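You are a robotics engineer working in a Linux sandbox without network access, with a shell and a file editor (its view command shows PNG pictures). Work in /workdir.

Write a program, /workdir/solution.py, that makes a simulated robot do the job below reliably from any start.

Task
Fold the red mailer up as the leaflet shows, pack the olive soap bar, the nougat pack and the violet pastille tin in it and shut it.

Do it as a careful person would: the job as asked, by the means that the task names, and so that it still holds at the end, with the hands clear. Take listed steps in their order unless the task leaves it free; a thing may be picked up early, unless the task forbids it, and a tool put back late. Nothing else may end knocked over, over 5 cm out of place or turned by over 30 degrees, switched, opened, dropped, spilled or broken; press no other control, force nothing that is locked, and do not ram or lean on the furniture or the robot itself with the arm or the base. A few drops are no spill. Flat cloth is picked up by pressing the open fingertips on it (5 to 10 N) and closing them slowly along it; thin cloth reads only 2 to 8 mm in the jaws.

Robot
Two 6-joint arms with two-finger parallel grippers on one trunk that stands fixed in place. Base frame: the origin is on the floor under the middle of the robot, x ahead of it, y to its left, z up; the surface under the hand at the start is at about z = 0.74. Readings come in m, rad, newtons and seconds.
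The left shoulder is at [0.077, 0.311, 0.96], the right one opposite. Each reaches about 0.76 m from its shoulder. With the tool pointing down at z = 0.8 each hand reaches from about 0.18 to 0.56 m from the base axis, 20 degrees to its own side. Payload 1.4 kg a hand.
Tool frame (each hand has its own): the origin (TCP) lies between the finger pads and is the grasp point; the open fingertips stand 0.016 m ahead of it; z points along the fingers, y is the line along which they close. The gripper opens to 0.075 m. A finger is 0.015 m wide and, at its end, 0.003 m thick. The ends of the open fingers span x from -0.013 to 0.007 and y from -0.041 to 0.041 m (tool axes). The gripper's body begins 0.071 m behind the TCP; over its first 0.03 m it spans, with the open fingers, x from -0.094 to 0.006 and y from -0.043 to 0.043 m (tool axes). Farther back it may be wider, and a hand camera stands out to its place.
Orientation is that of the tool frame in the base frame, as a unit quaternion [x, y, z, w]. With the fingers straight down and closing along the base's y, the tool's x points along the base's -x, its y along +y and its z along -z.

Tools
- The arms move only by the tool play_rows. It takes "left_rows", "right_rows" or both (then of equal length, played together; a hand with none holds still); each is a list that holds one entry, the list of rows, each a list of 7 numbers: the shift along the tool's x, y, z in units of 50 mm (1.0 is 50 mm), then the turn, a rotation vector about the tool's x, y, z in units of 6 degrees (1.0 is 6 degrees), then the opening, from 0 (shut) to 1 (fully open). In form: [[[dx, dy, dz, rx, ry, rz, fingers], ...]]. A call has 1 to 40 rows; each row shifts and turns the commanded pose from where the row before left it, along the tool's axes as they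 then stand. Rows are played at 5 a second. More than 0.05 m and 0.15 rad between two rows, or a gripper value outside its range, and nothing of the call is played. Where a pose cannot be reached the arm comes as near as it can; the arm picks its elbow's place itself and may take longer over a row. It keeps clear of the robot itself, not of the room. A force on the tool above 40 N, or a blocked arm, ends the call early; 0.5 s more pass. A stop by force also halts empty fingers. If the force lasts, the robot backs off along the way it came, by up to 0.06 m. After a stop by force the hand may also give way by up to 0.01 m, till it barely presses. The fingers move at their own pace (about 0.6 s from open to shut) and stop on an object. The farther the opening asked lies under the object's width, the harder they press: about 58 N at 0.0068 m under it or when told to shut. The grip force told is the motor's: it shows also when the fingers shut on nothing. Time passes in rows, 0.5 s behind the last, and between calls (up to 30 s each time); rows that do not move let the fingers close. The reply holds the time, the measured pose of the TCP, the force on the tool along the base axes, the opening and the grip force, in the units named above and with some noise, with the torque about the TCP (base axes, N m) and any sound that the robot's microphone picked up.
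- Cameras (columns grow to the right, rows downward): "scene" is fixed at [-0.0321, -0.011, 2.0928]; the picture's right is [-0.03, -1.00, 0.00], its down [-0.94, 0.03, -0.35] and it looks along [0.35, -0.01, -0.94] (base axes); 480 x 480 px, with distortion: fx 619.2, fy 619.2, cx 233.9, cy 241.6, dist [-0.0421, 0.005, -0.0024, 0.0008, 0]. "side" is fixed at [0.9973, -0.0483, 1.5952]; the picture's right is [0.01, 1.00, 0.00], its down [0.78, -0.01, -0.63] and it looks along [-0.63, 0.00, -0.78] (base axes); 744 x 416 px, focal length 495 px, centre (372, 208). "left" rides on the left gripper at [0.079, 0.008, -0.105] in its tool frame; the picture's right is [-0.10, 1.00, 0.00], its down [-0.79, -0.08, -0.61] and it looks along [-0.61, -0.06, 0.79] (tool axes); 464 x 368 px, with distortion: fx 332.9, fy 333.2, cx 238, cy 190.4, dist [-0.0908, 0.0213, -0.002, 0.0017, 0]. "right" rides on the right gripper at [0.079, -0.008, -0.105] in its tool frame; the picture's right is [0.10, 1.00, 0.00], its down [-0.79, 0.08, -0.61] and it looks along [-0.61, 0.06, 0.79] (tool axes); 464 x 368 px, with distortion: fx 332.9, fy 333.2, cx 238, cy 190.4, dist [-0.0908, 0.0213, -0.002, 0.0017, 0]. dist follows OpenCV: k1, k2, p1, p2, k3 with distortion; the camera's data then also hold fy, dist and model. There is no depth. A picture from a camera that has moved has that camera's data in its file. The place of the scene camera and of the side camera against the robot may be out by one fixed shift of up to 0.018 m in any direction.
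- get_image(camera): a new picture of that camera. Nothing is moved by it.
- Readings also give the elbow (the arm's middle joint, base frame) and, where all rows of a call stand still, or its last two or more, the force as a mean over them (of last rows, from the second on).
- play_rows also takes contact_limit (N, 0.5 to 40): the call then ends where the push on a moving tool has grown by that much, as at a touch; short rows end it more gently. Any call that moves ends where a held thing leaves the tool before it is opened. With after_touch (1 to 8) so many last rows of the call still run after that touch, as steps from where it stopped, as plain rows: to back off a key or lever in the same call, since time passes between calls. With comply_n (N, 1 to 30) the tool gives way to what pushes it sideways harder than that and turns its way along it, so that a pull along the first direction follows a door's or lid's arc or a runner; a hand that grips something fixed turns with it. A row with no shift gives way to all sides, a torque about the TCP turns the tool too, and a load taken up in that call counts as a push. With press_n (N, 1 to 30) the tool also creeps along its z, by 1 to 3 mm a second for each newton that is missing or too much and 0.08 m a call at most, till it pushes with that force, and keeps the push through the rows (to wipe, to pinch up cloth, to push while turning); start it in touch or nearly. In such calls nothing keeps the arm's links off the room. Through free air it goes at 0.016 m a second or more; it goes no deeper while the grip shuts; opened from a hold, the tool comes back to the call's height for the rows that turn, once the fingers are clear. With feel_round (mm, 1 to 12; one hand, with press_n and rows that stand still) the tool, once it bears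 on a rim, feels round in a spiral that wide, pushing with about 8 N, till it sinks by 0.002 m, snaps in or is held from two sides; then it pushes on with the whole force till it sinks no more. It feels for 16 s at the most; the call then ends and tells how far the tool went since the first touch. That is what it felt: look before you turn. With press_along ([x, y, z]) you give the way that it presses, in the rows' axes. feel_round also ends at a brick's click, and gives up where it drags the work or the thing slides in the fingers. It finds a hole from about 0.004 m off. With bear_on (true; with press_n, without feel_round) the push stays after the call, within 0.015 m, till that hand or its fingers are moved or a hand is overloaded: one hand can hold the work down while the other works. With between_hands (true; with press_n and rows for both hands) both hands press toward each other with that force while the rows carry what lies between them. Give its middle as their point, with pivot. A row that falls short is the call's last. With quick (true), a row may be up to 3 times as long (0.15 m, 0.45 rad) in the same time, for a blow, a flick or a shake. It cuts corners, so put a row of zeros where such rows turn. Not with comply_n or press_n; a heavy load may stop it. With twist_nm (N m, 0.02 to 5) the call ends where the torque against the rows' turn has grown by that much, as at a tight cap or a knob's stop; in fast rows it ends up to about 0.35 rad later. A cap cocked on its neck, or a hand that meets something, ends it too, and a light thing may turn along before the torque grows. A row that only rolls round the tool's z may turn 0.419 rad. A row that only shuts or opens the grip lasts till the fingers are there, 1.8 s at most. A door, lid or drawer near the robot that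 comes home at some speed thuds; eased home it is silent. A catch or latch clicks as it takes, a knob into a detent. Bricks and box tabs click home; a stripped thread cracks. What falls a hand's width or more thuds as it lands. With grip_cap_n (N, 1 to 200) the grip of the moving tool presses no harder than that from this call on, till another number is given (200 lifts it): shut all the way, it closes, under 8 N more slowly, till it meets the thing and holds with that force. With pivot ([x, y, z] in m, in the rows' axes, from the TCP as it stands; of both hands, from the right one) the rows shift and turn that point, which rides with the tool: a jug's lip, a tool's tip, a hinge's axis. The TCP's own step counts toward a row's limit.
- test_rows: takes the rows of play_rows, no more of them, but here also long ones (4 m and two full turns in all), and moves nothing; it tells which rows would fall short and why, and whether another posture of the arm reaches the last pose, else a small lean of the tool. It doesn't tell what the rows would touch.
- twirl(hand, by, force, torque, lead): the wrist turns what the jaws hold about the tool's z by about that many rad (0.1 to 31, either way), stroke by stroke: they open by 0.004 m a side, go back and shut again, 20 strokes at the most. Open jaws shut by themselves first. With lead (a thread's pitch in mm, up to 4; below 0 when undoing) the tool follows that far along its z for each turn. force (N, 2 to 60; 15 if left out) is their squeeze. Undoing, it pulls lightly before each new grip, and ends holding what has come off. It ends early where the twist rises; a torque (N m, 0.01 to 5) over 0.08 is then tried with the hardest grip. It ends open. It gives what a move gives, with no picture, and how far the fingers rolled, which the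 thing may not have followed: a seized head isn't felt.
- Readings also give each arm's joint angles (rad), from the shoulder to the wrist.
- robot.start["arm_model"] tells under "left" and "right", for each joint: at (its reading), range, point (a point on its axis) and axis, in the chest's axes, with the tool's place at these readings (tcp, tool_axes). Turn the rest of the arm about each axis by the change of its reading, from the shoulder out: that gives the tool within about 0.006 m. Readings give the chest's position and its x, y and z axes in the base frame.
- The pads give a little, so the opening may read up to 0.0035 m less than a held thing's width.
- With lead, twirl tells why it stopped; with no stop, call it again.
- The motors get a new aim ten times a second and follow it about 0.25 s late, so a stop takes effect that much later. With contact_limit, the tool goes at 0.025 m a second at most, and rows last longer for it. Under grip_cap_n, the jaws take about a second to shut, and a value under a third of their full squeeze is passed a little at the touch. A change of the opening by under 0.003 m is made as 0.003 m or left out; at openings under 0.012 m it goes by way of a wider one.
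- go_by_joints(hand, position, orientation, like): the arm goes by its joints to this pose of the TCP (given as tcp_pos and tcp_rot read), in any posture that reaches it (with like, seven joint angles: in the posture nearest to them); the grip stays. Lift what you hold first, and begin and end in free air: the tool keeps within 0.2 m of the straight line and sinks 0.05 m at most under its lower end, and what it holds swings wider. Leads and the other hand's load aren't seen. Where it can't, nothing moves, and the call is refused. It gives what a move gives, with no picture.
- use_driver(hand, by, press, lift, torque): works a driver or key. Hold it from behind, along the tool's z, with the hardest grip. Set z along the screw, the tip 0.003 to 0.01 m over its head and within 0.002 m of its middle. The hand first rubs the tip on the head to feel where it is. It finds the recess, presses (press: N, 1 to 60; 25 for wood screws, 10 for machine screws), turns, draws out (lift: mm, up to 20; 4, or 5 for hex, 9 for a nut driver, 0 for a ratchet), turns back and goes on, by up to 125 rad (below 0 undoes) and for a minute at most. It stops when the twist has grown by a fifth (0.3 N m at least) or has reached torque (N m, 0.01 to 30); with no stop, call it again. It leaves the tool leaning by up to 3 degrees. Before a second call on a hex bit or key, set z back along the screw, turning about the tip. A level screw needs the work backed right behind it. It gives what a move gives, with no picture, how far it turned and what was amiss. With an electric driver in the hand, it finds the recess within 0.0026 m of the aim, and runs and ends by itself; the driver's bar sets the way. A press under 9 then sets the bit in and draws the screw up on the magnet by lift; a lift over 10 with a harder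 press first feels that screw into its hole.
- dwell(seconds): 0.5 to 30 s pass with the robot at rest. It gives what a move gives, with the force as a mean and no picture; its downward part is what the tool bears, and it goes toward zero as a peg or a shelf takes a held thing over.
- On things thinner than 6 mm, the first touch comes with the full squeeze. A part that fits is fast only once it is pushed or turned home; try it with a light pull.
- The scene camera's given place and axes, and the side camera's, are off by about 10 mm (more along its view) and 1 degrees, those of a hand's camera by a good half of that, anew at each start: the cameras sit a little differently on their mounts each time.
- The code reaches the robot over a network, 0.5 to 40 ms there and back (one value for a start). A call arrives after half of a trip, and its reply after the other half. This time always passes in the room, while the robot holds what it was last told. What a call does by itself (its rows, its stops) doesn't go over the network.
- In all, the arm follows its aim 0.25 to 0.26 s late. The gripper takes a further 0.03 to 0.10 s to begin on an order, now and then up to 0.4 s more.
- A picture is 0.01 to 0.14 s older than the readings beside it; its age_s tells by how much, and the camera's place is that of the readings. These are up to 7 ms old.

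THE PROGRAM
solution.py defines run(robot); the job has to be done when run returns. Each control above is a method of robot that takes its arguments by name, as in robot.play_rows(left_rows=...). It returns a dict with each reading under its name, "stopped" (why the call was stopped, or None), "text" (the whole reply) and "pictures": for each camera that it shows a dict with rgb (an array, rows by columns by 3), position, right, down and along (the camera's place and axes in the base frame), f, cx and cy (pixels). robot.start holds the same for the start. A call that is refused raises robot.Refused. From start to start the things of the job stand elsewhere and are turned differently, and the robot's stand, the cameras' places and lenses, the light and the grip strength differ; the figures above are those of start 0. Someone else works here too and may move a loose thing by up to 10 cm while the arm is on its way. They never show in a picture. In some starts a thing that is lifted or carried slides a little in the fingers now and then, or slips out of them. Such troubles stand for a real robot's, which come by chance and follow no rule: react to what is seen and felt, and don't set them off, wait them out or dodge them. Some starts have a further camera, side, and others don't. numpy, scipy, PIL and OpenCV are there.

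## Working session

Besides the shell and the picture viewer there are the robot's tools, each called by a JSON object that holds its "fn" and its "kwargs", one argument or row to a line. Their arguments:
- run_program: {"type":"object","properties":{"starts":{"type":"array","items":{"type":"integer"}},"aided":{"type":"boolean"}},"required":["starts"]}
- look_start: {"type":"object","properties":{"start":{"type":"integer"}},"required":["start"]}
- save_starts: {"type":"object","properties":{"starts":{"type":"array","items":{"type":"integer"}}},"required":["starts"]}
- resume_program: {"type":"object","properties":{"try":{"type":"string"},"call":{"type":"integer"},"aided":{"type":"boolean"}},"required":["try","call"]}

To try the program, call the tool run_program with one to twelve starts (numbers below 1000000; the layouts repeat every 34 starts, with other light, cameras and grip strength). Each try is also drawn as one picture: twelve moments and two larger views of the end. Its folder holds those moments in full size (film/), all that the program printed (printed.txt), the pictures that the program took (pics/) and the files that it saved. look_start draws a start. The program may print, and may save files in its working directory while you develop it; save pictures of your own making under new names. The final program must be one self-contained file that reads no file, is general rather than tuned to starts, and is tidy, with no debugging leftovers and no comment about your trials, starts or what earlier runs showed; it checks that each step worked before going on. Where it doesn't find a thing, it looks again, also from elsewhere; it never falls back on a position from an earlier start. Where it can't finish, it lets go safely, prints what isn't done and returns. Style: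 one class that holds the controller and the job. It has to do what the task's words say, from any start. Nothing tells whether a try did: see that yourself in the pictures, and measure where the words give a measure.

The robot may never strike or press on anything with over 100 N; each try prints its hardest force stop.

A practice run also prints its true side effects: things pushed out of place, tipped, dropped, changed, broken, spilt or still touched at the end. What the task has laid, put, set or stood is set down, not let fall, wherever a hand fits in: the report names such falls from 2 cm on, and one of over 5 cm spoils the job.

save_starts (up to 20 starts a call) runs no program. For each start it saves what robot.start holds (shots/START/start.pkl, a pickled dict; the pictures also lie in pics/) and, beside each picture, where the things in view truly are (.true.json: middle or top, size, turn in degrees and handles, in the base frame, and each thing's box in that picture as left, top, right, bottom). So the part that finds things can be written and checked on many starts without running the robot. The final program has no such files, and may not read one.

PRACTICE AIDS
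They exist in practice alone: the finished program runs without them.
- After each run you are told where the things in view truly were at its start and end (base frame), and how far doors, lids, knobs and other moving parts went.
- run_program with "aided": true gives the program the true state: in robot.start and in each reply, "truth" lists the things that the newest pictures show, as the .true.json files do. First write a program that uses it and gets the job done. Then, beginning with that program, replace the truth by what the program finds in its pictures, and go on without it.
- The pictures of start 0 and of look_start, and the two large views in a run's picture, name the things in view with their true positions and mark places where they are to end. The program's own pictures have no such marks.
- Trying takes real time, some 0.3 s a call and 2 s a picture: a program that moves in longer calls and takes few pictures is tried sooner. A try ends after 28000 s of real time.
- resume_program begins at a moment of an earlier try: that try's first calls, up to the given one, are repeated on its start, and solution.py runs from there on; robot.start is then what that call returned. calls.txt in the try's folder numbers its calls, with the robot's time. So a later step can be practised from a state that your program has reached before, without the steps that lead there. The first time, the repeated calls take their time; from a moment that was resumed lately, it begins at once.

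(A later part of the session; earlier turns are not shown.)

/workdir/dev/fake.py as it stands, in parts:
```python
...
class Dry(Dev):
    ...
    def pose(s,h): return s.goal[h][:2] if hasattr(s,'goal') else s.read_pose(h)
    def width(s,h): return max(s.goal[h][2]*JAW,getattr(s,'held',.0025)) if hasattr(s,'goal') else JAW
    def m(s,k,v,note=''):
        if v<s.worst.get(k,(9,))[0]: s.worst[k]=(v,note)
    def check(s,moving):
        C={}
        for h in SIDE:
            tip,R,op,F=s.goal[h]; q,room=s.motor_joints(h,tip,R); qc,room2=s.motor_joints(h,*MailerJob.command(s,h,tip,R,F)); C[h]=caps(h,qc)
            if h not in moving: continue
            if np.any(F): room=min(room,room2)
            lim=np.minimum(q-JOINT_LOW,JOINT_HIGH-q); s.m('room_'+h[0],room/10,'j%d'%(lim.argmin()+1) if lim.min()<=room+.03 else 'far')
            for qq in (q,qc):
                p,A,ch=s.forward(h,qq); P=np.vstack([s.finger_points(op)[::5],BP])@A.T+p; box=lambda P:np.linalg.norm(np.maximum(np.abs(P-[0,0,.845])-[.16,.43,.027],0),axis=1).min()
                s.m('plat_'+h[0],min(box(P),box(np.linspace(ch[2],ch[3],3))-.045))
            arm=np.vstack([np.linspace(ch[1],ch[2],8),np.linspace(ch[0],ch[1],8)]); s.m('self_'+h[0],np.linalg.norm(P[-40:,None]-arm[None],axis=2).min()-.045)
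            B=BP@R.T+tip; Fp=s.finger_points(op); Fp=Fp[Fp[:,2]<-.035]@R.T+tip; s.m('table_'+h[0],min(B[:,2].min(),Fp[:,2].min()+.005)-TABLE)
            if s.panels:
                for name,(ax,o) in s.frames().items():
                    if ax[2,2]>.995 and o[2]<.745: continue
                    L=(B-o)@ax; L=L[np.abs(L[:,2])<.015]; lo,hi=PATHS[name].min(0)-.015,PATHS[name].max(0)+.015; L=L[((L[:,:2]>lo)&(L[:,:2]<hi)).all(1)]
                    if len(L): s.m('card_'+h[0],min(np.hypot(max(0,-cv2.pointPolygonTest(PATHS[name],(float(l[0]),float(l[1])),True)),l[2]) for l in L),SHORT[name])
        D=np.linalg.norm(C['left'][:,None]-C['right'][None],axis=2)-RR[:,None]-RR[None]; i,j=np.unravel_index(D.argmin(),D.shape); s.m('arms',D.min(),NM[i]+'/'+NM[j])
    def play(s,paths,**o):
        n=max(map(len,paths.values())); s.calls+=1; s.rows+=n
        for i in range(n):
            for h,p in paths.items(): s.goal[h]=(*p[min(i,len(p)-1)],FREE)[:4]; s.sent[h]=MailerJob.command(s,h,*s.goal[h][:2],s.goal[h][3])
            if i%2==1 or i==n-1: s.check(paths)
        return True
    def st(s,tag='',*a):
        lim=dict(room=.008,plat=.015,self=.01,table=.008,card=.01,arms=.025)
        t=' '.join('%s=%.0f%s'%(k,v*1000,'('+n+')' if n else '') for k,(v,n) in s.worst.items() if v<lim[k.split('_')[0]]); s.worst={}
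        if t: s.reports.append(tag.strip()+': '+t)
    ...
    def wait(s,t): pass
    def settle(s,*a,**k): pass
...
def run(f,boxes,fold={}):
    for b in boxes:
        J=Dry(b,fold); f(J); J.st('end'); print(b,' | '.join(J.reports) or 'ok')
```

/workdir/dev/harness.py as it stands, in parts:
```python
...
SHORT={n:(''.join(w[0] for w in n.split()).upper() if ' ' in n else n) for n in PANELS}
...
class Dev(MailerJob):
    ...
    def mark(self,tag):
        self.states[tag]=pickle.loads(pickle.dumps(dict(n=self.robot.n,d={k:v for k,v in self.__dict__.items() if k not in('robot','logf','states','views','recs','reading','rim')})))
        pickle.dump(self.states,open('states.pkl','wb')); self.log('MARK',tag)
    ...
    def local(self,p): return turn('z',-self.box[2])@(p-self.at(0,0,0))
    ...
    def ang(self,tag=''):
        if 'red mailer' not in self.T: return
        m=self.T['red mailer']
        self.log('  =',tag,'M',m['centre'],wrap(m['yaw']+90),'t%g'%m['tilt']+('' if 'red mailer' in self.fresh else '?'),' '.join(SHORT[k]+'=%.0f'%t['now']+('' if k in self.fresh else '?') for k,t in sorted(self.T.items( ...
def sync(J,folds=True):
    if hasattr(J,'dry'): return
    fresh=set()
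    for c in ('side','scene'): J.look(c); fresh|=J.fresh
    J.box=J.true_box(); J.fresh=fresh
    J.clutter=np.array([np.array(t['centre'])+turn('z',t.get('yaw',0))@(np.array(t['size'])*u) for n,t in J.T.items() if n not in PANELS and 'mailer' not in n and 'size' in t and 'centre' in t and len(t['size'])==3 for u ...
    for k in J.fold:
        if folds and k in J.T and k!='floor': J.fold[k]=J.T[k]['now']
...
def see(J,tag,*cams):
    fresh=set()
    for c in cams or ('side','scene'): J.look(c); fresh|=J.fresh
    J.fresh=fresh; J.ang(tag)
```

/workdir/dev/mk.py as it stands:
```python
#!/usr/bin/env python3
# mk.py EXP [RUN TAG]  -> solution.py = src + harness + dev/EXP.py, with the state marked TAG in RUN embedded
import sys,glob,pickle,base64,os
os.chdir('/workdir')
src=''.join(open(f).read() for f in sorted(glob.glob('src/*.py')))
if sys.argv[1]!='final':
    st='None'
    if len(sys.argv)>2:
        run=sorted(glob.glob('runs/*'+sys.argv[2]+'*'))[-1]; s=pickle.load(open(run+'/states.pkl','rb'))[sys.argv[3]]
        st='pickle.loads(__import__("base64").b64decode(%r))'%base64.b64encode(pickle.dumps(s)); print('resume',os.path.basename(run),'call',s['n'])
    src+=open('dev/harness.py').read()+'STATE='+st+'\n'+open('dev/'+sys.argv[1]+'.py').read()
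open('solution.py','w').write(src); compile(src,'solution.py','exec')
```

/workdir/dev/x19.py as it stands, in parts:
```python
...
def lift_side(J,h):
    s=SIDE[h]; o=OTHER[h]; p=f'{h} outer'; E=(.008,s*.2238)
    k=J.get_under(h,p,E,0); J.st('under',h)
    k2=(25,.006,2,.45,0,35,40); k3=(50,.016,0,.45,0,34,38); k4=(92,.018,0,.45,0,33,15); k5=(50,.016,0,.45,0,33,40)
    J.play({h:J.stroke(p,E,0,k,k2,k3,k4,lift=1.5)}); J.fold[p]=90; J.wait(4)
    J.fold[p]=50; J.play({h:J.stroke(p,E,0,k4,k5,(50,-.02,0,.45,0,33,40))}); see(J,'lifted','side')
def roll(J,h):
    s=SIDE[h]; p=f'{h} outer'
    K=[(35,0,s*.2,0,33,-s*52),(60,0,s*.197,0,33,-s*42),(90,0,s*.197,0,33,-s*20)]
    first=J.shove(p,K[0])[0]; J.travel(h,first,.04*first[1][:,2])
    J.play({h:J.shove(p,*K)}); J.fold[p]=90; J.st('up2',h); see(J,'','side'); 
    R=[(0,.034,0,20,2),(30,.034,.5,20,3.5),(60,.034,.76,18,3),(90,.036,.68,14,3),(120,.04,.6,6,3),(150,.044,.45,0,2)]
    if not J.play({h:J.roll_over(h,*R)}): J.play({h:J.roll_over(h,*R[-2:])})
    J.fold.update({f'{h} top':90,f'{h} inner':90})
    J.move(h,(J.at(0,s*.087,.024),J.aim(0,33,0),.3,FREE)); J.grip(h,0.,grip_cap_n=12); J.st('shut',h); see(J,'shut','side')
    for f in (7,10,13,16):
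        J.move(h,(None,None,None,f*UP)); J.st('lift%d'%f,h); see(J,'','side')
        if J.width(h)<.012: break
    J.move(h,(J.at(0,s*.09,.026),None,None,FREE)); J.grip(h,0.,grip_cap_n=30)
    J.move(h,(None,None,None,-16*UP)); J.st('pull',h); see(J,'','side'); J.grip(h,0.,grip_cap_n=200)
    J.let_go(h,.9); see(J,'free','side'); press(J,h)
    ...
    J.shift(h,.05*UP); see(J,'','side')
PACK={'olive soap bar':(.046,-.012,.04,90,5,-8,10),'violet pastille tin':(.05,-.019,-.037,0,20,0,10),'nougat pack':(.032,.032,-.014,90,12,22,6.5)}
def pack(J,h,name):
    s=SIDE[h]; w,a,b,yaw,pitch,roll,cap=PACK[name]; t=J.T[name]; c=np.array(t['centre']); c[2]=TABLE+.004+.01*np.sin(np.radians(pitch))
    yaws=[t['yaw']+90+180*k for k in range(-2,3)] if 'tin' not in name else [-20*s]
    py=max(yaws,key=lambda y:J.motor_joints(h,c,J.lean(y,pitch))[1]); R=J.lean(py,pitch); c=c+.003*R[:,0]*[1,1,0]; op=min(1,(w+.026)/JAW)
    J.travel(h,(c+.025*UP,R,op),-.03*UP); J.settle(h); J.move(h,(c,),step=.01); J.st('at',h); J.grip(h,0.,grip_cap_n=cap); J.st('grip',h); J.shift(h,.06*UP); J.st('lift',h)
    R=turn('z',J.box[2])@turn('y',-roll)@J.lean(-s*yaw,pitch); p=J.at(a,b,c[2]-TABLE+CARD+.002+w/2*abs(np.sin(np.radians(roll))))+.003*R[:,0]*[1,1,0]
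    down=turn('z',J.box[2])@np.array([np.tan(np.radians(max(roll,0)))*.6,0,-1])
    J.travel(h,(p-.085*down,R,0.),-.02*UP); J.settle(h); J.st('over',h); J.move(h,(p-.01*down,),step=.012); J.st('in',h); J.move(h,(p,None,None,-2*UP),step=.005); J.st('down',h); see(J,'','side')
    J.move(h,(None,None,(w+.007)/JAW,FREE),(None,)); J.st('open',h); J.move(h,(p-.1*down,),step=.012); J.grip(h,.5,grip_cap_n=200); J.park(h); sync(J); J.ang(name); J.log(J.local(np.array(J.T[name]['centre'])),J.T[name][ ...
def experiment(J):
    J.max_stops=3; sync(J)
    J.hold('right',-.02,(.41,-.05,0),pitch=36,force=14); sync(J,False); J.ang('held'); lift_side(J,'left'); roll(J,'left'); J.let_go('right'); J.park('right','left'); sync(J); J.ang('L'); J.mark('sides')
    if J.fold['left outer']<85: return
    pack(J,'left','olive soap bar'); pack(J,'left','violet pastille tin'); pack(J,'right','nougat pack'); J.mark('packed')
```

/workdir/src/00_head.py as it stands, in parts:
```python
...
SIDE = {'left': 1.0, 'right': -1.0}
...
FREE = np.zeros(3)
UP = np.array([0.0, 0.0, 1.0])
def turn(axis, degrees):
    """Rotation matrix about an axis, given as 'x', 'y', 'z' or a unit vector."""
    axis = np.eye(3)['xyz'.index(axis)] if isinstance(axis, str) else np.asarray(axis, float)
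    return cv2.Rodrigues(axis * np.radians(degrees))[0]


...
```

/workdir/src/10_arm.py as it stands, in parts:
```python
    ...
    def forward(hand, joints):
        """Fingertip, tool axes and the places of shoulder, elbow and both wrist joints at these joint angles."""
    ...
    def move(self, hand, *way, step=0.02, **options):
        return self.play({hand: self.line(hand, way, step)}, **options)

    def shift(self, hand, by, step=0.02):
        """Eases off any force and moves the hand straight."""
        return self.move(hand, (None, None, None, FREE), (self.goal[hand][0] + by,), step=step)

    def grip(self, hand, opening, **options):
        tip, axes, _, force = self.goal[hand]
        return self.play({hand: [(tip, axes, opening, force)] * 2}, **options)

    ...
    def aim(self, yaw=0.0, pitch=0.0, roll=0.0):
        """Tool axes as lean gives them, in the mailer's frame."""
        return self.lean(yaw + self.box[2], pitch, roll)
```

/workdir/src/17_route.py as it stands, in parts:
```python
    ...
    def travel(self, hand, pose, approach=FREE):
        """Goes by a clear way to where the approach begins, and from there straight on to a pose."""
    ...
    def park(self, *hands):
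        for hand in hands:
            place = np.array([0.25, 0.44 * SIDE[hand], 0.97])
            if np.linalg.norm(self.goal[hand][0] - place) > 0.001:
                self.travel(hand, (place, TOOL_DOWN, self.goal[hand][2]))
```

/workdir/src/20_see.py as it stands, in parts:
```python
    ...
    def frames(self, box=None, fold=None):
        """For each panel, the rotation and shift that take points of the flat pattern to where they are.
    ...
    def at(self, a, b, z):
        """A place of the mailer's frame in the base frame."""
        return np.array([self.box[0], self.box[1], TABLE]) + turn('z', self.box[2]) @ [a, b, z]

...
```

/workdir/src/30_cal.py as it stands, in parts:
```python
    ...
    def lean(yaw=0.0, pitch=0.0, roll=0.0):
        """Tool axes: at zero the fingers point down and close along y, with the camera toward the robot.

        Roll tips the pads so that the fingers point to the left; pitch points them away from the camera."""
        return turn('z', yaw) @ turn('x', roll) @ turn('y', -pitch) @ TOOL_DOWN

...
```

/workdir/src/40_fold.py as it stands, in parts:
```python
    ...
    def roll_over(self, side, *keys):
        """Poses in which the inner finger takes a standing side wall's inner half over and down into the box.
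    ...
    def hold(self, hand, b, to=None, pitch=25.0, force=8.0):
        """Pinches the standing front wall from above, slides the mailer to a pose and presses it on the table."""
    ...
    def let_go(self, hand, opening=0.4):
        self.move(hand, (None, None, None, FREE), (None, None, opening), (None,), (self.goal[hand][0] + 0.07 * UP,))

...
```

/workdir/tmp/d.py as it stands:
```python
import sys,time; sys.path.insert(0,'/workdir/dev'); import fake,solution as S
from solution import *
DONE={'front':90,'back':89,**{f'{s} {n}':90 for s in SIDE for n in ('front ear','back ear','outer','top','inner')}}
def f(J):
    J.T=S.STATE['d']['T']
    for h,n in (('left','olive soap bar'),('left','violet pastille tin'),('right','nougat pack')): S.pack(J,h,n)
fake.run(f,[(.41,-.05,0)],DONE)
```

{"fn": "resume_program", "kwargs": {
  "try": "049_start6",
  "call": 287,
  "aided": true
}}

```text
start 6: the program ran to its end; ended at 687 s after 112 calls; force stops 0; side effects: olive soap bar was let fall 4 cm into its place; picture: runs/050_start6/film.png
truly, at the start (base frame, m): red mailer middle [0.417, -0.08, 0.741], turned -90.0 degrees; olive soap bar middle [0.566, 0.16, 0.748], turned -23.0 degrees; red mailer inside top [0.421, -0.08, 0.743], turned -90.0 degrees; nougat pack middle [0.536, -0.344, 0.748], turned -64.0 degrees; violet pastille tin middle [0.382, 0.238, 0.748], turned -32.0 degrees; red mailer right front ear middle [0.333, -0.194, 0.741], turned to -0.0 degrees (shut 90.0, open 0.0); red mailer front wall middle [0.332, -0.08, 0.741], turned to 0.0 degrees (shut 90.0, open 0.0); red mailer left front ear middle [0.333, 0.034, 0.741], turned to -0.0 degrees (shut 90.0, open 0.0); red mailer right outer wall middle [0.417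, -0.205, 0.741], turned to -0.0 degrees (shut 90.0, open 0.0); red mailer right wall top middle [0.417, -0.24, 0.741], turned to 0.0 degrees (shut 90.0, open 0.0); red mailer left wall top middle [0.417, 0.08, 0.741], turned to 0.0 degrees (shut 90.0, open 0.0); red mailer left inner wall middle [0.417, 0.114, 0.741], turned to 0.0 degrees (shut 90.0, open 0.0); red mailer left outer wall middle [0.417, 0.045, 0.741], turned to -0.0 degrees (shut 90.0, open 0.0); red mailer right inner wall middle [0.417, -0.274, 0.741], turned to 0.0 degrees (shut 90.0, open 0.0); red mailer right back ear middle [0.501, -0.194, 0.741], turned to 0.0 degrees (shut 90.0, open 0.0); red mailer back wall middle [0.503, -0.08, 0.741], turned to -0.0 degrees (shut 90.0, open 0.0)
truly, at the end (base frame, m): red mailer middle [0.424, -0.042, 0.741], turned -89.0 degrees; olive soap bar middle [0.449, -0.02, 0.751], turned 5.0 degrees; red mailer inside top [0.428, -0.042, 0.743], turned -89.0 degrees; nougat pack middle [0.457, -0.062, 0.766], turned 2.0 degrees; violet pastille tin middle [0.406, -0.078, 0.752], turned -20.0 degrees; small tower leg middle [0.299, -0.414, 0.766], turned -90.0 degrees; small tower leg middle [0.305, -0.483, 0.766], turned 90.0 degrees; tower arch middle [0.368, -0.435, 0.762], turned -90.0 degrees; small tower leg middle [0.299, -0.546, 0.766], turned 0.0 degrees; tower arch middle [0.368, -0.52, 0.762], turned -90.0 degrees; tower arch middle [0.42, -0.435, 0.762], turned -90.0 degrees; small tower leg middle [0.299, -0.603, 0.766], turned -90.0 degrees; tower arch middle [0.42, -0.52, 0.762], turned -90.0 degrees; large tower leg middle [0.497, -0.431, 0.773], turned 180.0 degrees; large tower leg middle [0.487, -0.517, 0.773], turned -90.0 degrees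; narrow tower shaft middle [0.34, -0.66, 0.761], turned -90.0 degrees
truly, parts that move: red mailer right front ear turns from 90 (shut) to 0 (open) degrees: -0 at the start, -0 to 90 on the way, 89.5 at the end; red mailer front wall turns from 90 (shut) to 0 (open) degrees: 0 at the start, 0 to 91.2 on the way, 87.7 at the end; red mailer left front ear turns from 90 (shut) to 0 (open) degrees: -0 at the start, -0 to 90 on the way, 89.5 at the end; red mailer right outer wall turns from 90 (shut) to 0 (open) degrees: -0 at the start, -0 to 90.4 on the way, 89.5 at the end; red mailer right wall top turns from 90 (shut) to 0 (open) degrees: 0 at the start, 0 to 93.8 on the way, 92.5 at the end; red mailer left wall top turns from 90 (shut) to 0 (open) degrees: 0 at the start, -0.1 to 98.2 on the way, 69.6 at the end; red mailer left inner wall turns from 90 (shut) to 0 (open) degrees: 0 at the start, 0 to 109.1 on the way, 108.4 at the end; red mailer left outer wall turns from 90 (shut) to 0 (open) degrees: -0 at the start, -0 to 90.4 on the way, 89.8 at the end
```

```bash
cd /workdir; dev/lg | sed -E 's/ (LBE|LFE|RBE|RFE|RI|RO|RT)=(8[6-9]|9[0-4])\??//g'
```

```text
== runs/050_start6
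#295 = held M [.412 -.044 .742] 1 t0 back=88 front=89 LBE=84 LFE=85
#302 under l at [2.7 205.5 25.1] err [1.5 2.4 -2.6] F [3 1 -3] w 39
#306 = lifted M [.412 -.045 .742] 1 t0 back=88 front=89 LBE=84? LO=90? LT=5
#308 up2 l at [1.6 104.1 103.9] err [1.6 6 -1.3] F [-4 4 -1] w 0
#309 = M [.412 -.045 .742] 1 t0 LI=2 LO=82
#312 shut l at [4.1 84 27.5] err [4.1 -3 3.5] F [-2 -0 2] w 22.2
#313 = shut M [.412 -.045 .741] 1 t0 back=88? front=89 LI=66 LO=89 LT=96
#314 lift7 l at [7.8 84.2 31.6] err [7.8 -2.8 7.6] F [-6 5 -5] w 22.2
#315 = M [.413 -.046 .743] 0 t1 
#316 lift10 l at [10.3 83.8 33.5] err [10.3 -3.2 9.5] F [-6 6 -6] w 22
#317 = M [.415 -.046 .745] -1 t3 front=91 LI=67
#318 lift13 l at [17.4 82.7 39.8] err [17.4 -4.3 15.8] F [-4 5 -11] w 22
#319 = M [.422 -.045 .748] -1 t5 
#320 STOP stopped in row 1 (left hand): the arm was blocked; the commanded pose is now the measured one []
#321 lift16 l at [15.1 87.3 38.5] err [15.1 .3 14.5] F [0 -1 -1] w 20.5
#322 = M [.424 -.042 .747] 0 t4 LI=73 LT=91
#325 pull l at [7.6 86 25.4] err [7.6 -4 -.6] F [2 -0 14] w 15.2
#326 = M [.423 -.042 .741] 1 t0 front=87 LI=94 LT=76
#329 = free M [.424 -.041 .742] 1 t0 back=88? front=87 LI=109 LO=90 LT=70
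#336 press l at [-7 87.6 63.1] err [-7 -2.4 -5.9] F [-0 0 21] w 0
#338 = M [.424 -.041 .742] 1 t0 
#343 = L M [.422 -.042 .741] 1 t0 back=87? front=88? LI=109? LO=90? LT=70?
#343 MARK sides
#346 at l at [129.5 220.3 6.8] err [1 -1.5 1.9] F [-0 0 1] w 72
#347 grip l at [128.3 220.9 3.9] err [-.1 -.8 -.9] F [1 -1 0] w 45.7
#348 lift l at [124.4 221.7 57.3] err [-4.1 -0 -7.6] F [-1 0 -1] w 45.7
#352 over l at [-11.3 43.2 97.7] err [.8 .2 -.4] F [1 -0 -0] w 45.7
#353 in l at [14.7 23.9 55.3] err [26.7 -19.1 32.2] F [0 2 5] w 45.7
#354 down l at [25.7 17.6 48.1] err [37.8 -25.3 35] F [3 0 7] w 45.7
#355 = M [.424 -.042 .753] 0 t12 lid=6
#356 open l at [.6 34.7 24] err [12.6 -8.3 11] F [5 -5 4] w 52.7
#361 = olive soap bar M [.423 -.042 .741] 0 t0 back=87? front=88? LI=109? LO=90? LT=70?
#361 [.025 .022 .011] 5 0
#365 at l at [-43.1 292.3 10.2] err [.6 .4 2.8] F [-3 1 4] w 74.7
#366 grip l at [-44.4 292.3 8.9] err [-.8 .4 1.5] F [-0 0 1] w 49
#367 lift l at [-49.1 293.3 65.7] err [-5.4 1.3 -1.7] F [0 -0 -3] w 49
#372 over l at [-21.9 -36.3 95.5] err [-.1 .7 -1.9] F [0 0 -1] w 49
#373 in l at [-18.9 -36.4 25.3] err [2.9 .6 2.9] F [-4 8 1] w 49
#374 down l at [-23.9 -32.5 9.7] err [-2.1 4.5 -2.7] F [1 -2 2] w 49
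#375 = M [.423 -.042 .741] 0 t0 
#376 open l at [-18 -37.9 14.8] err [3.9 -.9 2.4] F [-3 4 -0] w 57
#381 = violet pastille tin M [.423 -.042 .741] 0 t0 back=87? front=88? LI=108? LO=90? LT=70?
#381 [-.018 -.036 .012] -20 0
#385 at r at [112.2 -303 9.9] err [1.8 .3 3.8] F [-0 -0 0] w 58.5
#386 grip r at [109.7 -302.7 7.3] err [-.7 .6 1.2] F [-2 1 0] w 31.2
#387 lift r at [109.6 -301.1 60.4] err [-.7 2.2 -5.7] F [-2 -1 -2] w 31.2
#390 over r at [11.9 -16.6 101.5] err [.3 .4 -.6] F [-0 1 -3] w 31.5
#391 in r at [31.9 -17.6 33.6] err [2.1 -.7 6.5] F [1 1 -1] w 31.2
#392 down r at [32.7 -17.5 30.4] err [.4 -.6 13.3] F [-5 -3 8] w 31.5
#393 = M [.423 -.042 .741] 0 t0 
#394 open r at [33.8 -17.9 28.4] err [1.6 -1 11.3] F [-4 -3 4] w 38.5
#399 = nougat pack M [.424 -.042 .741] 1 t0 back=87? front=88? LI=108? LO=90? LT=70?
#399 [.0326 -.0206 .026] 1 18
#399 MARK packed
```

```bash
cd /workdir
python3 - <<'E'
p='/workdir/dev/fake.py'; s=open(p).read()
s=s.replace("            if s.panels:\n","""            if s.panels:
                LK=np.vstack([np.linspace(ch[2],ch[3],3),np.linspace(ch[1],ch[2],6)]); LK=np.vstack([np.linspace(*s.forward(h,q)[2][2:4],3),np.linspace(*s.forward(h,q)[2][1:3],6)])
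                for name in ('lid','flap','left wing','right wing'):
                    ax,o=s.frames()[name]; Pp=s.rim[name][0]@ax.T+o; s.m('link_'+h[0],np.linalg.norm(Pp[:,None]-LK[None],axis=2).min()-.045,SHORT[name])
""").replace("lim=dict(room=","lim=dict(link=.01,room=")
open(p,'w').write(s)
s=open('/workdir/dev/x19.py').read()
a=s.index("    R=[(0,.034"); b=s.index("PACK=")
s=s[:a]+'''    R=[(0,.034,0,20,2),(30,.034,.5,20,3.5),(60,.034,.76,18,3),(90,.036,.7,10,3),(120,.042,.68,-4,3),(150,.048,.57,-14,2)]
    if not J.play({h:J.roll_over(h,*R)}): J.play({h:J.roll_over(h,*R[-2:])})
    J.fold.update({f'{h} top':90,f'{h} inner':90}); J.st('r150',h); see(J,'','side')
    def P(rho,w,F=FREE,l=.035):
        r=np.radians(rho); return (J.at(0,s*(.0948+l*np.sin(r)-w/2*np.cos(r)),.0645-l*np.cos(r)-w/2*np.sin(r)),J.aim(0,33,s*rho),0.,F)
    J.play({h:[P(14,.034)]*3},grip_cap_n=13); J.st('shut',h); see(J,'shut','side')
    for rho,w in ((9,.025),(4,.016),(-1,.0095),(-5,.0095)):
        J.move(h,P(rho,w,3*UP),step=.002); J.st('rho%d'%rho,h); see(J,'','side')
        if J.width(h)<.011: break
    J.move(h,P(0,.0095),grip_cap_n=30); spot=J.local(J.pose(h)[0])
    J.move(h,(None,None,None,-20*UP)); J.st('pull',h); see(J,'','side'); J.grip(h,0.,grip_cap_n=200)
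    J.let_go(h,.8); see(J,'free','side'); press(J,h,spot[1])
def press(J,h,b):
    s=SIDE[h]; R=J.aim(0,28,0)
    J.move(h,(J.at(0.005,b,.082),R,0.)); J.settle(h); J.move(h,(J.at(0.005,b,.069),),(None,None,None,-16*UP),step=.005); J.wait(.5); J.st('press',h)
    J.shift(h,.05*UP); see(J,'','side')
def probe(J,h):
    R=J.aim(-90*SIDE[h],0,0); J.travel(h,(J.at(0,.02*SIDE[h],.012),R,.6),-.09*UP); J.settle(h)
    for a in (-.012,-.02,-.026): J.move(h,(J.at(a,.02*SIDE[h],.012),),step=.004); J.st('probe',h); see(J,'p','side')
    J.move(h,(J.at(-.012,.02*SIDE[h],.012),),(J.at(-.012,.02*SIDE[h],.12),)); J.park(h); sync(J)
'''+s[b:]
s=s.replace("(.046,-.012,.04,90,5,-8,10)","(.046,0,.051,0,33,18,10)").replace("(.05,-.019,-.037,0,20,0,10)","(.05,-.019,-.025,0,20,0,10)").replace("(.032,.032,-.014,90,12,22,6.5)","(.032,.032,-.025,90,18,22,6.5)")
s=s.replace("R=turn('z',J.box[2])@turn('y',-roll)@J.lean(-s*yaw,pitch); p=","T=turn('z',J.box[2])@(turn('y',-roll) if yaw else turn('x',roll*np.sign(b))); R=T@J.lean(-s*yaw,pitch); p=")
s=s.replace("down=turn('z',J.box[2])@np.array([np.tan(np.radians(max(roll,0)))*.6,0,-1])","down=-T[:,2]*[.6,.6,0]-UP")
s=s.replace("    pack(J,'left','olive","    probe(J,'left'); pack(J,'left','olive")
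open('/workdir/dev/x19.py','w').write(s)
E
python3 dev/mk.py x19 049 R; cat >> tmp/d.py <<'E'
def g(J): J.hold('right',-.02,pitch=36,force=14); S.lift_side(J,'left'); S.roll(J,'left')
fake.run(g,[(.41,-.05,0)],{k:v for k,v in DONE.items() if k not in('left outer','left top','left inner')})
E
python3 tmp/d.py
```

```text
resume 049_start6 call 287
(0.41, -0.05, 0) down: card_l=7(front) | open: card_l=7(front) | down: card_r=10(lid) | open: card_r=10(lid)
(0.41, -0.05, 0) r150: arms=7(knuck/knuck) card_l=0(LI) | shut: arms=7(knuck/knuck) | rho9: arms=22(knuck/knuck) | press: card_l=3(flap) | : card_l=3(flap)
```

```bash
cd /workdir; sed -i "s/J.hold('right',-.02,(.41/J.hold('right',-.045,(.41/; s/R=J.aim(0,28,0)/R=J.aim(0,33,0)/; s/J.at(0.005,b/J.at(0,b/g" dev/x19.py; python3 dev/mk.py x19 049 R; sed -i "s/'right',-.02/'right',-.045/" tmp/d.py; python3 tmp/d.py
```

```text
resume 049_start6 call 287
(0.41, -0.05, 0) down: card_l=7(front) | open: card_l=7(front) | down: card_r=10(lid) | open: card_r=10(lid)
(0.41, -0.05, 0) r150: arms=24(knuck/body) card_l=0(LI)
```

{"fn": "resume_program", "kwargs": {
  "try": "049_start6",
  "call": 287,
  "aided": true
}}

```text
start 6: the program ran to its end; ended at 600 s after 55 calls; force stops 0; side effects: none; picture: runs/051_start6/film.png
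truly, at the start (base frame, m): red mailer middle [0.417, -0.08, 0.741], turned -90.0 degrees; olive soap bar middle [0.566, 0.16, 0.748], turned -23.0 degrees; red mailer inside top [0.421, -0.08, 0.743], turned -90.0 degrees; nougat pack middle [0.536, -0.344, 0.748], turned -64.0 degrees; violet pastille tin middle [0.382, 0.238, 0.748], turned -32.0 degrees; red mailer right front ear middle [0.333, -0.194, 0.741], turned to -0.0 degrees (shut 90.0, open 0.0); red mailer front wall middle [0.332, -0.08, 0.741], turned to 0.0 degrees (shut 90.0, open 0.0); red mailer left front ear middle [0.333, 0.034, 0.741], turned to -0.0 degrees (shut 90.0, open 0.0); red mailer right outer wall middle [0.417, -0.205, 0.741], turned to -0.0 degrees (shut 90.0, open 0.0); red mailer right wall top middle [0.417, -0.24, 0.741], turned to 0.0 degrees (shut 90.0, open 0.0); red mailer left wall top middle [0.417, 0.08, 0.741], turned to 0.0 degrees (shut 90.0, open 0.0); red mailer left inner wall middle [0.417, 0.114, 0.741], turned to 0.0 degrees (shut 90.0, open 0.0); red mailer left outer wall middle [0.417, 0.045, 0.741], turned to -0.0 degrees (shut 90.0, open 0.0); red mailer right inner wall middle [0.417, -0.274, 0.741], turned to 0.0 degrees (shut 90.0, open 0.0); red mailer right back ear middle [0.501, -0.194, 0.741], turned to 0.0 degrees (shut 90.0, open 0.0); red mailer back wall middle [0.503, -0.08, 0.741], turned to -0.0 degrees (shut 90.0, open 0.0)
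truly, at the end (base frame, m): red mailer middle [0.413, -0.041, 0.741], turned -89.0 degrees; olive soap bar middle [0.546, 0.179, 0.748], turned -11.0 degrees; red mailer inside top [0.417, -0.041, 0.743], turned -89.0 degrees; nougat pack middle [0.536, -0.344, 0.748], turned -64.0 degrees; violet pastille tin middle [0.382, 0.249, 0.749], turned -37.0 degrees; small tower leg middle [0.299, -0.414, 0.766], turned -90.0 degrees; small tower leg middle [0.305, -0.483, 0.766], turned 90.0 degrees; tower arch middle [0.368, -0.435, 0.762], turned -90.0 degrees; small tower leg middle [0.299, -0.546, 0.766], turned 0.0 degrees; tower arch middle [0.368, -0.52, 0.762], turned -90.0 degrees; tower arch middle [0.42, -0.435, 0.762], turned -90.0 degrees; small tower leg middle [0.299, -0.603, 0.766], turned -90.0 degrees; tower arch middle [0.42, -0.52, 0.762], turned -90.0 degrees; large tower leg middle [0.497, -0.431, 0.773], turned 180.0 degrees; large tower leg middle [0.487, -0.517, 0.773], turned -90.0 degrees; narrow tower shaft middle [0.34, -0.66, 0.761], turned -90.0 degrees
truly, parts that move: red mailer right front ear turns from 90 (shut) to 0 (open) degrees: -0 at the start, -0 to 89.5 on the way, 89.5 at the end; red mailer front wall turns from 90 (shut) to 0 (open) degrees: 0 at the start, 0 to 89.3 on the way, 88.9 at the end; red mailer left front ear turns from 90 (shut) to 0 (open) degrees: -0 at the start, -0 to 90 on the way, 85.5 at the end; red mailer right outer wall turns from 90 (shut) to 0 (open) degrees: -0 at the start, -0 to 89.6 on the way, 89.6 at the end; red mailer right wall top turns from 90 (shut) to 0 (open) degrees: 0 at the start, 0 to 92.6 on the way, 92.6 at the end; red mailer left wall top turns from 90 (shut) to 0 (open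) degrees: 0 at the start, -0.1 to 98.3 on the way, 54.8 at the end; red mailer left inner wall turns from 90 (shut) to 0 (open) degrees: 0 at the start, 0 to 82.6 on the way, 45.5 at the end; red mailer left outer wall turns from 90 (shut) to 0 (open) degrees: -0 at the start, -0 to 90.4 on the way, 42.9 at the end
```

```bash
cd /workdir; dev/lg | sed -E 's/ (LBE|LFE|RBE|RFE|RI|RO|RT|back|front)=(8[6-9]|9[0-4])\??//g' | grep -v ' \(at\|lift\|over\|grip\) [lr]'
```

```text
== runs/051_start6
#295 = held M [.412 -.04 .742] 1 t1 LBE=84 LFE=85
#303 under l at [1.6 205.9 24.8] err [.4 2.7 -2.9] F [1 2 2] w 39
#307 = lifted M [.413 -.041 .742] 1 t0 LBE=84? LO=49
#309 up2 l at [-.1 101.7 104] err [-.1 3.7 -1.2] F [-1 3 0] w 0
#310 = M [.413 -.041 .742] 1 t0 LI=2 LO=85 LT=2
#311 r150 l at [1.5 85.4 29.5] err [1.5 5.4 .3] F [-1 1 3] w 42.8
#312 = M [.413 -.041 .741] 1 t0 LI=55 LO=89 LT=98
#313 shut l at [2.9 86.1 30.3] err [2.9 -.7 3.8] F [-0 -1 5] w 32.5
#314 = shut M [.413 -.041 .741] 1 t0 LI=61 LO=90 LT=98
#315 rho9 l at [4.4 84.9 32.5] err [4.4 -3 4.6] F [-1 -0 -2] w 26.5
#316 = M [.413 -.041 .742] 1 t0 LI=65 LT=95
#317 rho4 l at [5.2 83.9 34.9] err [5.2 -5.4 5.8] F [0 -1 -2] w 22
#318 = M [.413 -.041 .742] 1 t0 
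#319 rho-1 l at [5.9 85.7 36] err [5.9 -3.7 6.4] F [0 0 -3] w 19.5
#320 = M [.413 -.041 .742] 1 t0 LI=70 LT=93
#321 rho-5 l at [5.9 86.7 35.9] err [5.9 -.3 5.9] F [0 -1 -1] w 18
#322 = M [.414 -.041 .742] 1 t0 LI=75 LT=90
#324 pull l at [-5.2 85.7 24.8] err [-5.2 -4.3 -4.7] F [-0 -2 24] w 17.3
#325 = M [.414 -.041 .741] 1 t0 LI=77 LT=88
#328 = free M [.414 -.041 .742] 1 t0 LBE=85 LI=46 LO=52 LT=55
#335 press l at [-8.9 87 62.5] err [-8.9 1.9 -6.5] F [-1 -2 20] w 0
#337 = M [.414 -.041 .742] 1 t0 LO=43
#342 = L M [.413 -.041 .741] 1 t0 LBE=84? LI=46? LO=43? LT=55?
#342 MARK sides
```

```bash
cd /workdir
python3 - <<'E'
s=open('/workdir/dev/x19.py').read()
s=s.replace("J.st('r150',h); see(J,'','side')\n","J.st('r150',h); see(J,'','side'); J.mark('r150'); close(J,h)\ndef close(J,h):\n    s=SIDE[h]\n")
s=s.replace("grip_cap_n=13)","grip_cap_n=45)").replace("J.move(h,P(0,.0095),grip_cap_n=30)","J.move(h,P(0,.0095))").replace("-20*UP)); J.st('pull'","-24*UP)); J.st('pull'").replace("l=.035","l=.04").replace("(150,.048,.57,-14,2)","(150,.05,.58,-14,2)")
open('/workdir/dev/x19.py','w').write(s)
E
python3 dev/mk.py x19 049 R
```

```text
resume 049_start6 call 287
```

{"fn": "resume_program", "kwargs": {
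  "try": "049_start6",
  "call": 287,
  "aided": true
}}

```text
start 6: the program ran to its end; ended at 595 s after 48 calls; force stops 0; side effects: none; picture: runs/052_start6/film.png
truly, at the start (base frame, m): red mailer middle [0.417, -0.08, 0.741], turned -90.0 degrees; olive soap bar middle [0.566, 0.16, 0.748], turned -23.0 degrees; red mailer inside top [0.421, -0.08, 0.743], turned -90.0 degrees; nougat pack middle [0.536, -0.344, 0.748], turned -64.0 degrees; violet pastille tin middle [0.382, 0.238, 0.748], turned -32.0 degrees; red mailer right front ear middle [0.333, -0.194, 0.741], turned to -0.0 degrees (shut 90.0, open 0.0); red mailer front wall middle [0.332, -0.08, 0.741], turned to 0.0 degrees (shut 90.0, open 0.0); red mailer left front ear middle [0.333, 0.034, 0.741], turned to -0.0 degrees (shut 90.0, open 0.0); red mailer right outer wall middle [0.417, -0.205, 0.741], turned to -0.0 degrees (shut 90.0, open 0.0); red mailer right wall top middle [0.417, -0.24, 0.741], turned to 0.0 degrees (shut 90.0, open 0.0); red mailer left wall top middle [0.417, 0.08, 0.741], turned to 0.0 degrees (shut 90.0, open 0.0); red mailer left inner wall middle [0.417, 0.114, 0.741], turned to 0.0 degrees (shut 90.0, open 0.0); red mailer left outer wall middle [0.417, 0.045, 0.741], turned to -0.0 degrees (shut 90.0, open 0.0); red mailer right inner wall middle [0.417, -0.274, 0.741], turned to 0.0 degrees (shut 90.0, open 0.0); red mailer right back ear middle [0.501, -0.194, 0.741], turned to 0.0 degrees (shut 90.0, open 0.0); red mailer back wall middle [0.503, -0.08, 0.741], turned to -0.0 degrees (shut 90.0, open 0.0)
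truly, at the end (base frame, m): red mailer middle [0.414, -0.046, 0.741], turned -90.0 degrees; olive soap bar middle [0.546, 0.179, 0.748], turned -11.0 degrees; red mailer inside top [0.418, -0.046, 0.743], turned -90.0 degrees; nougat pack middle [0.536, -0.344, 0.748], turned -64.0 degrees; violet pastille tin middle [0.382, 0.249, 0.749], turned -37.0 degrees; small tower leg middle [0.299, -0.414, 0.766], turned -90.0 degrees; small tower leg middle [0.305, -0.483, 0.766], turned 90.0 degrees; tower arch middle [0.368, -0.435, 0.762], turned -90.0 degrees; small tower leg middle [0.299, -0.546, 0.766], turned 0.0 degrees; tower arch middle [0.368, -0.52, 0.762], turned -90.0 degrees; tower arch middle [0.42, -0.435, 0.762], turned -90.0 degrees; small tower leg middle [0.299, -0.603, 0.766], turned -90.0 degrees; tower arch middle [0.42, -0.52, 0.762], turned -90.0 degrees; large tower leg middle [0.497, -0.431, 0.773], turned 180.0 degrees; narrow tower shaft middle [0.34, -0.66, 0.761], turned -90.0 degrees; large tower leg middle [0.487, -0.517, 0.773], turned -90.0 degrees
truly, parts that move: red mailer right front ear turns from 90 (shut) to 0 (open) degrees: -0 at the start, -0 to 89.5 on the way, 89.5 at the end; red mailer front wall turns from 90 (shut) to 0 (open) degrees: 0 at the start, 0 to 89.6 on the way, 89.4 at the end; red mailer left front ear turns from 90 (shut) to 0 (open) degrees: -0 at the start, -0 to 90 on the way, 85.9 at the end; red mailer right outer wall turns from 90 (shut) to 0 (open) degrees: -0 at the start, -0 to 89.6 on the way, 89.6 at the end; red mailer right wall top turns from 90 (shut) to 0 (open) degrees: 0 at the start, 0 to 92.6 on the way, 92.6 at the end; red mailer left wall top turns from 90 (shut) to 0 (open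) degrees: 0 at the start, -0.1 to 98.2 on the way, 50.9 at the end; red mailer left inner wall turns from 90 (shut) to 0 (open) degrees: 0 at the start, 0 to 120.3 on the way, 68.7 at the end; red mailer left outer wall turns from 90 (shut) to 0 (open) degrees: -0 at the start, -0 to 90.4 on the way, 50.8 at the end
```

```bash
cd /workdir; dev/lg | sed -E 's/ (LBE|LFE|RBE|RFE|RI|RO|RT|back|front)=(8[6-9]|9[0-4])\??//g' | grep -v ' \(at\|lift\|over\|grip\) [lr]' | tail -n +7
```

```text
#309 r150 l at [2.6 86.8 27.4] err [2.6 7.4 -.1] F [-1 0 3] w 43.5
#310 = M [.412 -.045 .741] 1 t0 LI=58 LO=89 LT=98
#310 MARK r150
#311 shut l at [5.7 91 29.6] err [5.7 3 8] F [-4 5 4] w 16
#312 = shut M [.414 -.046 .741] 0 t0 LI=112 LO=90 LT=68
#313 rho9 l at [6.1 89.5 30.5] err [6.1 .8 7.4] F [-4 9 2] w 12
#314 = M [.414 -.046 .742] 0 t0 LI=120 LT=60
#315 rho4 l at [6.8 87.9 30.3] err [6.8 -1.7 6.3] F [-1 1 1] w 9
#316 = M [.414 -.046 .742] 0 t0 
#318 pull l at [-5.5 87.9 13.9] err [-5.5 -2.1 -10.6] F [5 -6 26] w 8.5
#319 = M [.414 -.046 .741] 0 t0 
#322 = free M [.414 -.046 .742] 0 t0 LBE=85 LI=67 LO=52 LT=50
#328 press l at [-9.9 89.4 63.3] err [-9.9 .4 -5.7] F [1 -1 18] w 0
#330 = M [.414 -.046 .742] 0 t0 LI=69
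#335 = L M [.414 -.046 .741] 0 t0 LBE=85? LI=69? LO=51? LT=51?
#335 MARK sides
```

```bash
cd /workdir
python3 - <<'E'
s=open('/workdir/dev/x19.py').read()
a=s.index("def close("); b=s.index("def press(")
s=s[:a]+'''def close(J,h):
    s=SIDE[h]; A=.028
    def P(rho,w,F=FREE,l=.04):
        r=np.radians(rho); return (J.at(A,s*(.0948+l*np.sin(r)-w/2*np.cos(r)),.0645-l*np.cos(r)-w/2*np.sin(r)),J.aim(0,50,s*rho),0.,F)
    J.move(h,(*P(14,.04,l=.034)[:2],.58),step=.008); J.st('pitched',h); see(J,'','side')
    J.play({h:[P(14,.03)]*3},grip_cap_n=45); J.st('shut',h); see(J,'shut','side')
    J.move(h,P(0,.0095),step=.003); J.st('rho0',h); see(J,'','side')
    J.grip(h,0.,grip_cap_n=14); J.st('light',h); see(J,'','side')
    for f in (8,16,24):
        J.move(h,(J.at(A,s*.09,.016),None,None,-f*UP),step=.004); J.st('palm%d'%f,h); see(J,'','side')
    J.grip(h,.6,grip_cap_n=200); J.let_go(h,.8); see(J,'free','side')
'''+s[b:]
s=s[:s.index("def experiment")]+'''def experiment(J):
    J.max_stops=3; close(J,'left'); J.let_go('right'); J.park('right','left'); sync(J); J.ang('L'); J.mark('sides')
    if J.fold['left outer']<85: return
    probe(J,'left'); pack(J,'left','olive soap bar'); pack(J,'left','violet pastille tin'); pack(J,'right','nougat pack'); J.mark('packed')
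'''
open('/workdir/dev/x20.py','w').write(s)
E
python3 dev/mk.py x20 052 r150; python3 tmp/d.py | tail -1
```

```text
resume 052_start6 call 310
(0.41, -0.05, 0) r150: arms=22(knuck/body) card_l=0(LI) | pitched: card_l=9(LI) arms=17(knuck/body) | shut: card_l=3(LT) arms=17(knuck/body) | rho0: card_l=3(LO) | light: card_l=6(LO) | palm8: card_l=5(LI) | palm16: card_l=5(LI) | palm24: card_l=5(LI) | free: card_l=5(LI)
```

{"fn": "resume_program", "kwargs": {
  "try": "052_start6",
  "call": 310,
  "aided": true
}}

```text
start 6: the program ran to its end; ended at 704 s after 99 calls; force stops 0; side effects: none; picture: runs/053_start6/film.png
truly, at the start (base frame, m): red mailer middle [0.417, -0.08, 0.741], turned -90.0 degrees; olive soap bar middle [0.566, 0.16, 0.748], turned -23.0 degrees; red mailer inside top [0.421, -0.08, 0.743], turned -90.0 degrees; nougat pack middle [0.536, -0.344, 0.748], turned -64.0 degrees; violet pastille tin middle [0.382, 0.238, 0.748], turned -32.0 degrees; red mailer right front ear middle [0.333, -0.194, 0.741], turned to -0.0 degrees (shut 90.0, open 0.0); red mailer front wall middle [0.332, -0.08, 0.741], turned to 0.0 degrees (shut 90.0, open 0.0); red mailer left front ear middle [0.333, 0.034, 0.741], turned to -0.0 degrees (shut 90.0, open 0.0); red mailer right outer wall middle [0.417, -0.205, 0.741], turned to -0.0 degrees (shut 90.0, open 0.0); red mailer right wall top middle [0.417, -0.24, 0.741], turned to 0.0 degrees (shut 90.0, open 0.0); red mailer left wall top middle [0.417, 0.08, 0.741], turned to 0.0 degrees (shut 90.0, open 0.0); red mailer left inner wall middle [0.417, 0.114, 0.741], turned to 0.0 degrees (shut 90.0, open 0.0); red mailer left outer wall middle [0.417, 0.045, 0.741],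 turned to -0.0 degrees (shut 90.0, open 0.0); red mailer right inner wall middle [0.417, -0.274, 0.741], turned to 0.0 degrees (shut 90.0, open 0.0); red mailer right back ear middle [0.501, -0.194, 0.741], turned to 0.0 degrees (shut 90.0, open 0.0); red mailer back wall middle [0.503, -0.08, 0.741], turned to -0.0 degrees (shut 90.0, open 0.0)
truly, at the end (base frame, m): red mailer middle [0.4, -0.036, 0.741], turned -79.0 degrees; olive soap bar middle [0.392, 0.015, 0.751], turned 100.0 degrees; red mailer inside top [0.404, -0.035, 0.743], turned -79.0 degrees; nougat pack middle [0.437, -0.062, 0.751], turned 12.0 degrees; violet pastille tin middle [0.382, -0.062, 0.752], turned -7.0 degrees; small tower leg middle [0.299, -0.414, 0.766], turned -90.0 degrees; small tower leg middle [0.305, -0.483, 0.766], turned 90.0 degrees; tower arch middle [0.368, -0.435, 0.762], turned -90.0 degrees; small tower leg middle [0.299, -0.546, 0.766], turned 0.0 degrees; tower arch middle [0.368, -0.52, 0.762], turned -90.0 degrees; tower arch middle [0.42, -0.435, 0.762], turned -90.0 degrees; small tower leg middle [0.299, -0.603, 0.766], turned -90.0 degrees; tower arch middle [0.42, -0.52, 0.762], turned -90.0 degrees; large tower leg middle [0.497, -0.431, 0.773], turned 180.0 degrees; large tower leg middle [0.487, -0.517, 0.773], turned -90.0 degrees; narrow tower shaft middle [0.34, -0.66, 0.761], turned -90.0 degrees
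truly, parts that move: red mailer right front ear turns from 90 (shut) to 0 (open) degrees: -0 at the start, -0 to 89.5 on the way, 89.5 at the end; red mailer front wall turns from 90 (shut) to 0 (open) degrees: 0 at the start, 0 to 90.3 on the way, 89.3 at the end; red mailer left front ear turns from 90 (shut) to 0 (open) degrees: -0 at the start, -0 to 90.9 on the way, 89.5 at the end; red mailer right outer wall turns from 90 (shut) to 0 (open) degrees: -0 at the start, -0 to 89.6 on the way, 89.6 at the end; red mailer right wall top turns from 90 (shut) to 0 (open) degrees: 0 at the start, 0 to 92.6 on the way, 92.6 at the end; red mailer left wall top turns from 90 (shut) to 0 (open) degrees: 0 at the start, -0.1 to 98.2 on the way, 69.6 at the end; red mailer left inner wall turns from 90 (shut) to 0 (open) degrees: 0 at the start, 0 to 111.4 on the way, 108.3 at the end; red mailer left outer wall turns from 90 (shut) to 0 (open) degrees: -0 at the start, -0 to 90.4 on the way, 89.8 at the end
```

```bash
cd /workdir; dev/lg | sed -E 's/ (LBE|LFE|RBE|RFE|RI|RO|RT|back|front)=(8[6-9]|9[0-4])\??//g' | grep -v ' \(at\|lift\|over\|grip\) [lr]'
```

```text
== runs/053_start6
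#311 pitched l at [23.3 87.6 16.9] err [-4.7 4 -9.8] F [0 -3 -0] w 43.5
#312 = M [.412 -.045 .741] 1 t0 LI=63
#313 shut l at [27.4 90.3 20.5] err [-.6 .4 -1.5] F [-4 6 4] w 19
#314 = shut M [.415 -.046 .742] -1 t1 LI=110 LO=90 LT=69
#315 rho0 l at [30.2 88.4 22.9] err [2.2 -1.6 -1.6] F [1 -5 2] w 8.8
#316 = M [.415 -.046 .743] -1 t1 
#317 light l at [29.8 89.4 22.5] err [1.8 -.6 -2] F [-0 -2 2] w 8.5
#318 = M [.415 -.046 .743] -1 t1 
#319 palm8 l at [26.2 86.8 17.8] err [-1.8 -3.2 1.8] F [-0 -4 15] w 8.5
#320 = M [.415 -.046 .743] -1 t1 
#321 palm16 l at [20.1 86.8 12.5] err [-7.9 -3.2 -3.5] F [2 -5 23] w 8.5
#322 = M [.415 -.046 .743] -1 t2 
#323 palm24 l at [15.2 85.4 4.4] err [-12.8 -4.6 -11.6] F [3 -10 30] w 8.5
#324 = M [.415 -.046 .743] -1 t2 LI=111
#325 STOP stopped in row 2 (left hand): the arm was blocked; the commanded pose is now the measured one []
#328 = free M [.415 -.045 .741] 0 t0 LI=109 LO=90 LT=70
#333 = L M [.414 -.045 .741] 0 t0 LI=109? LO=90? LT=70?
#333 MARK sides
#339 probe l at [-10.7 22.6 6.2] err [1.3 2.6 -5.8] F [5 -5 1] w 45.2
#340 = p M [.411 -.033 .742] 10 t0 LI=109 LO=90 LT=70
#341 probe l at [-19.2 22.1 6] err [.8 2.1 -6] F [3 -3 0] w 45.5
#342 = p M [.403 -.034 .741] 10 t0 LI=109 LO=90 LT=70
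#343 probe l at [-25.8 22.4 6] err [.2 2.4 -6] F [5 -5 1] w 45.2
#344 = p M [.397 -.035 .742] 9 t0 LI=109 LO=90 LT=70
#359 in l at [-1.8 50 29.6] err [.7 .3 -2] F [-2 1 1] w 45.2
#360 down l at [-2.6 51.1 23.4] err [-0 -.4 1.9] F [-1 -1 5] w 45.2
#361 = M [.4 -.036 .741] 11 t0 
#362 open l at [-0 50.8 20] err [2.5 -.7 -1.5] F [-1 2 0] w 53.2
#367 = olive soap bar M [.4 -.036 .741] 11 t0 LI=108? LO=90? LT=70?
#367 [.0009 .0518 .011] 89 0
#379 in l at [-19.6 -27.1 27.8] err [2.3 -2.1 5.4] F [-0 -1 2] w 49
#380 down l at [-23.5 -20.7 11.5] err [-1.7 4.3 -.9] F [-3 6 2] w 49
#381 = M [.4 -.036 .741] 11 t0 
#382 open l at [-21.1 -24.3 13.6] err [.8 .7 1.2] F [-1 3 1] w 57
#387 = violet pastille tin M [.4 -.036 .741] 11 t0 LI=108? LO=90? LT=70?
#387 [-.0226 -.0221 .012] -18 0
#401 in r at [29.8 -29.3 26.1] err [-.3 -1.5 -1.9] F [-1 -1 -1] w 31.2
#402 down r at [28.3 -30 17.1] err [-4.1 -2.1 -1] F [-2 -0 5] w 31.2
#403 = M [.4 -.036 .741] 11 t0 
#404 open r at [30.8 -27.9 18.1] err [-1.6 -0 .1] F [-1 -1 1] w 39.3
#409 = nougat pack M [.4 -.036 .741] 11 t0 LI=108? LO=90? LT=70?
#409 [.0314 -.0326 .011] 1 0
#409 MARK packed
```

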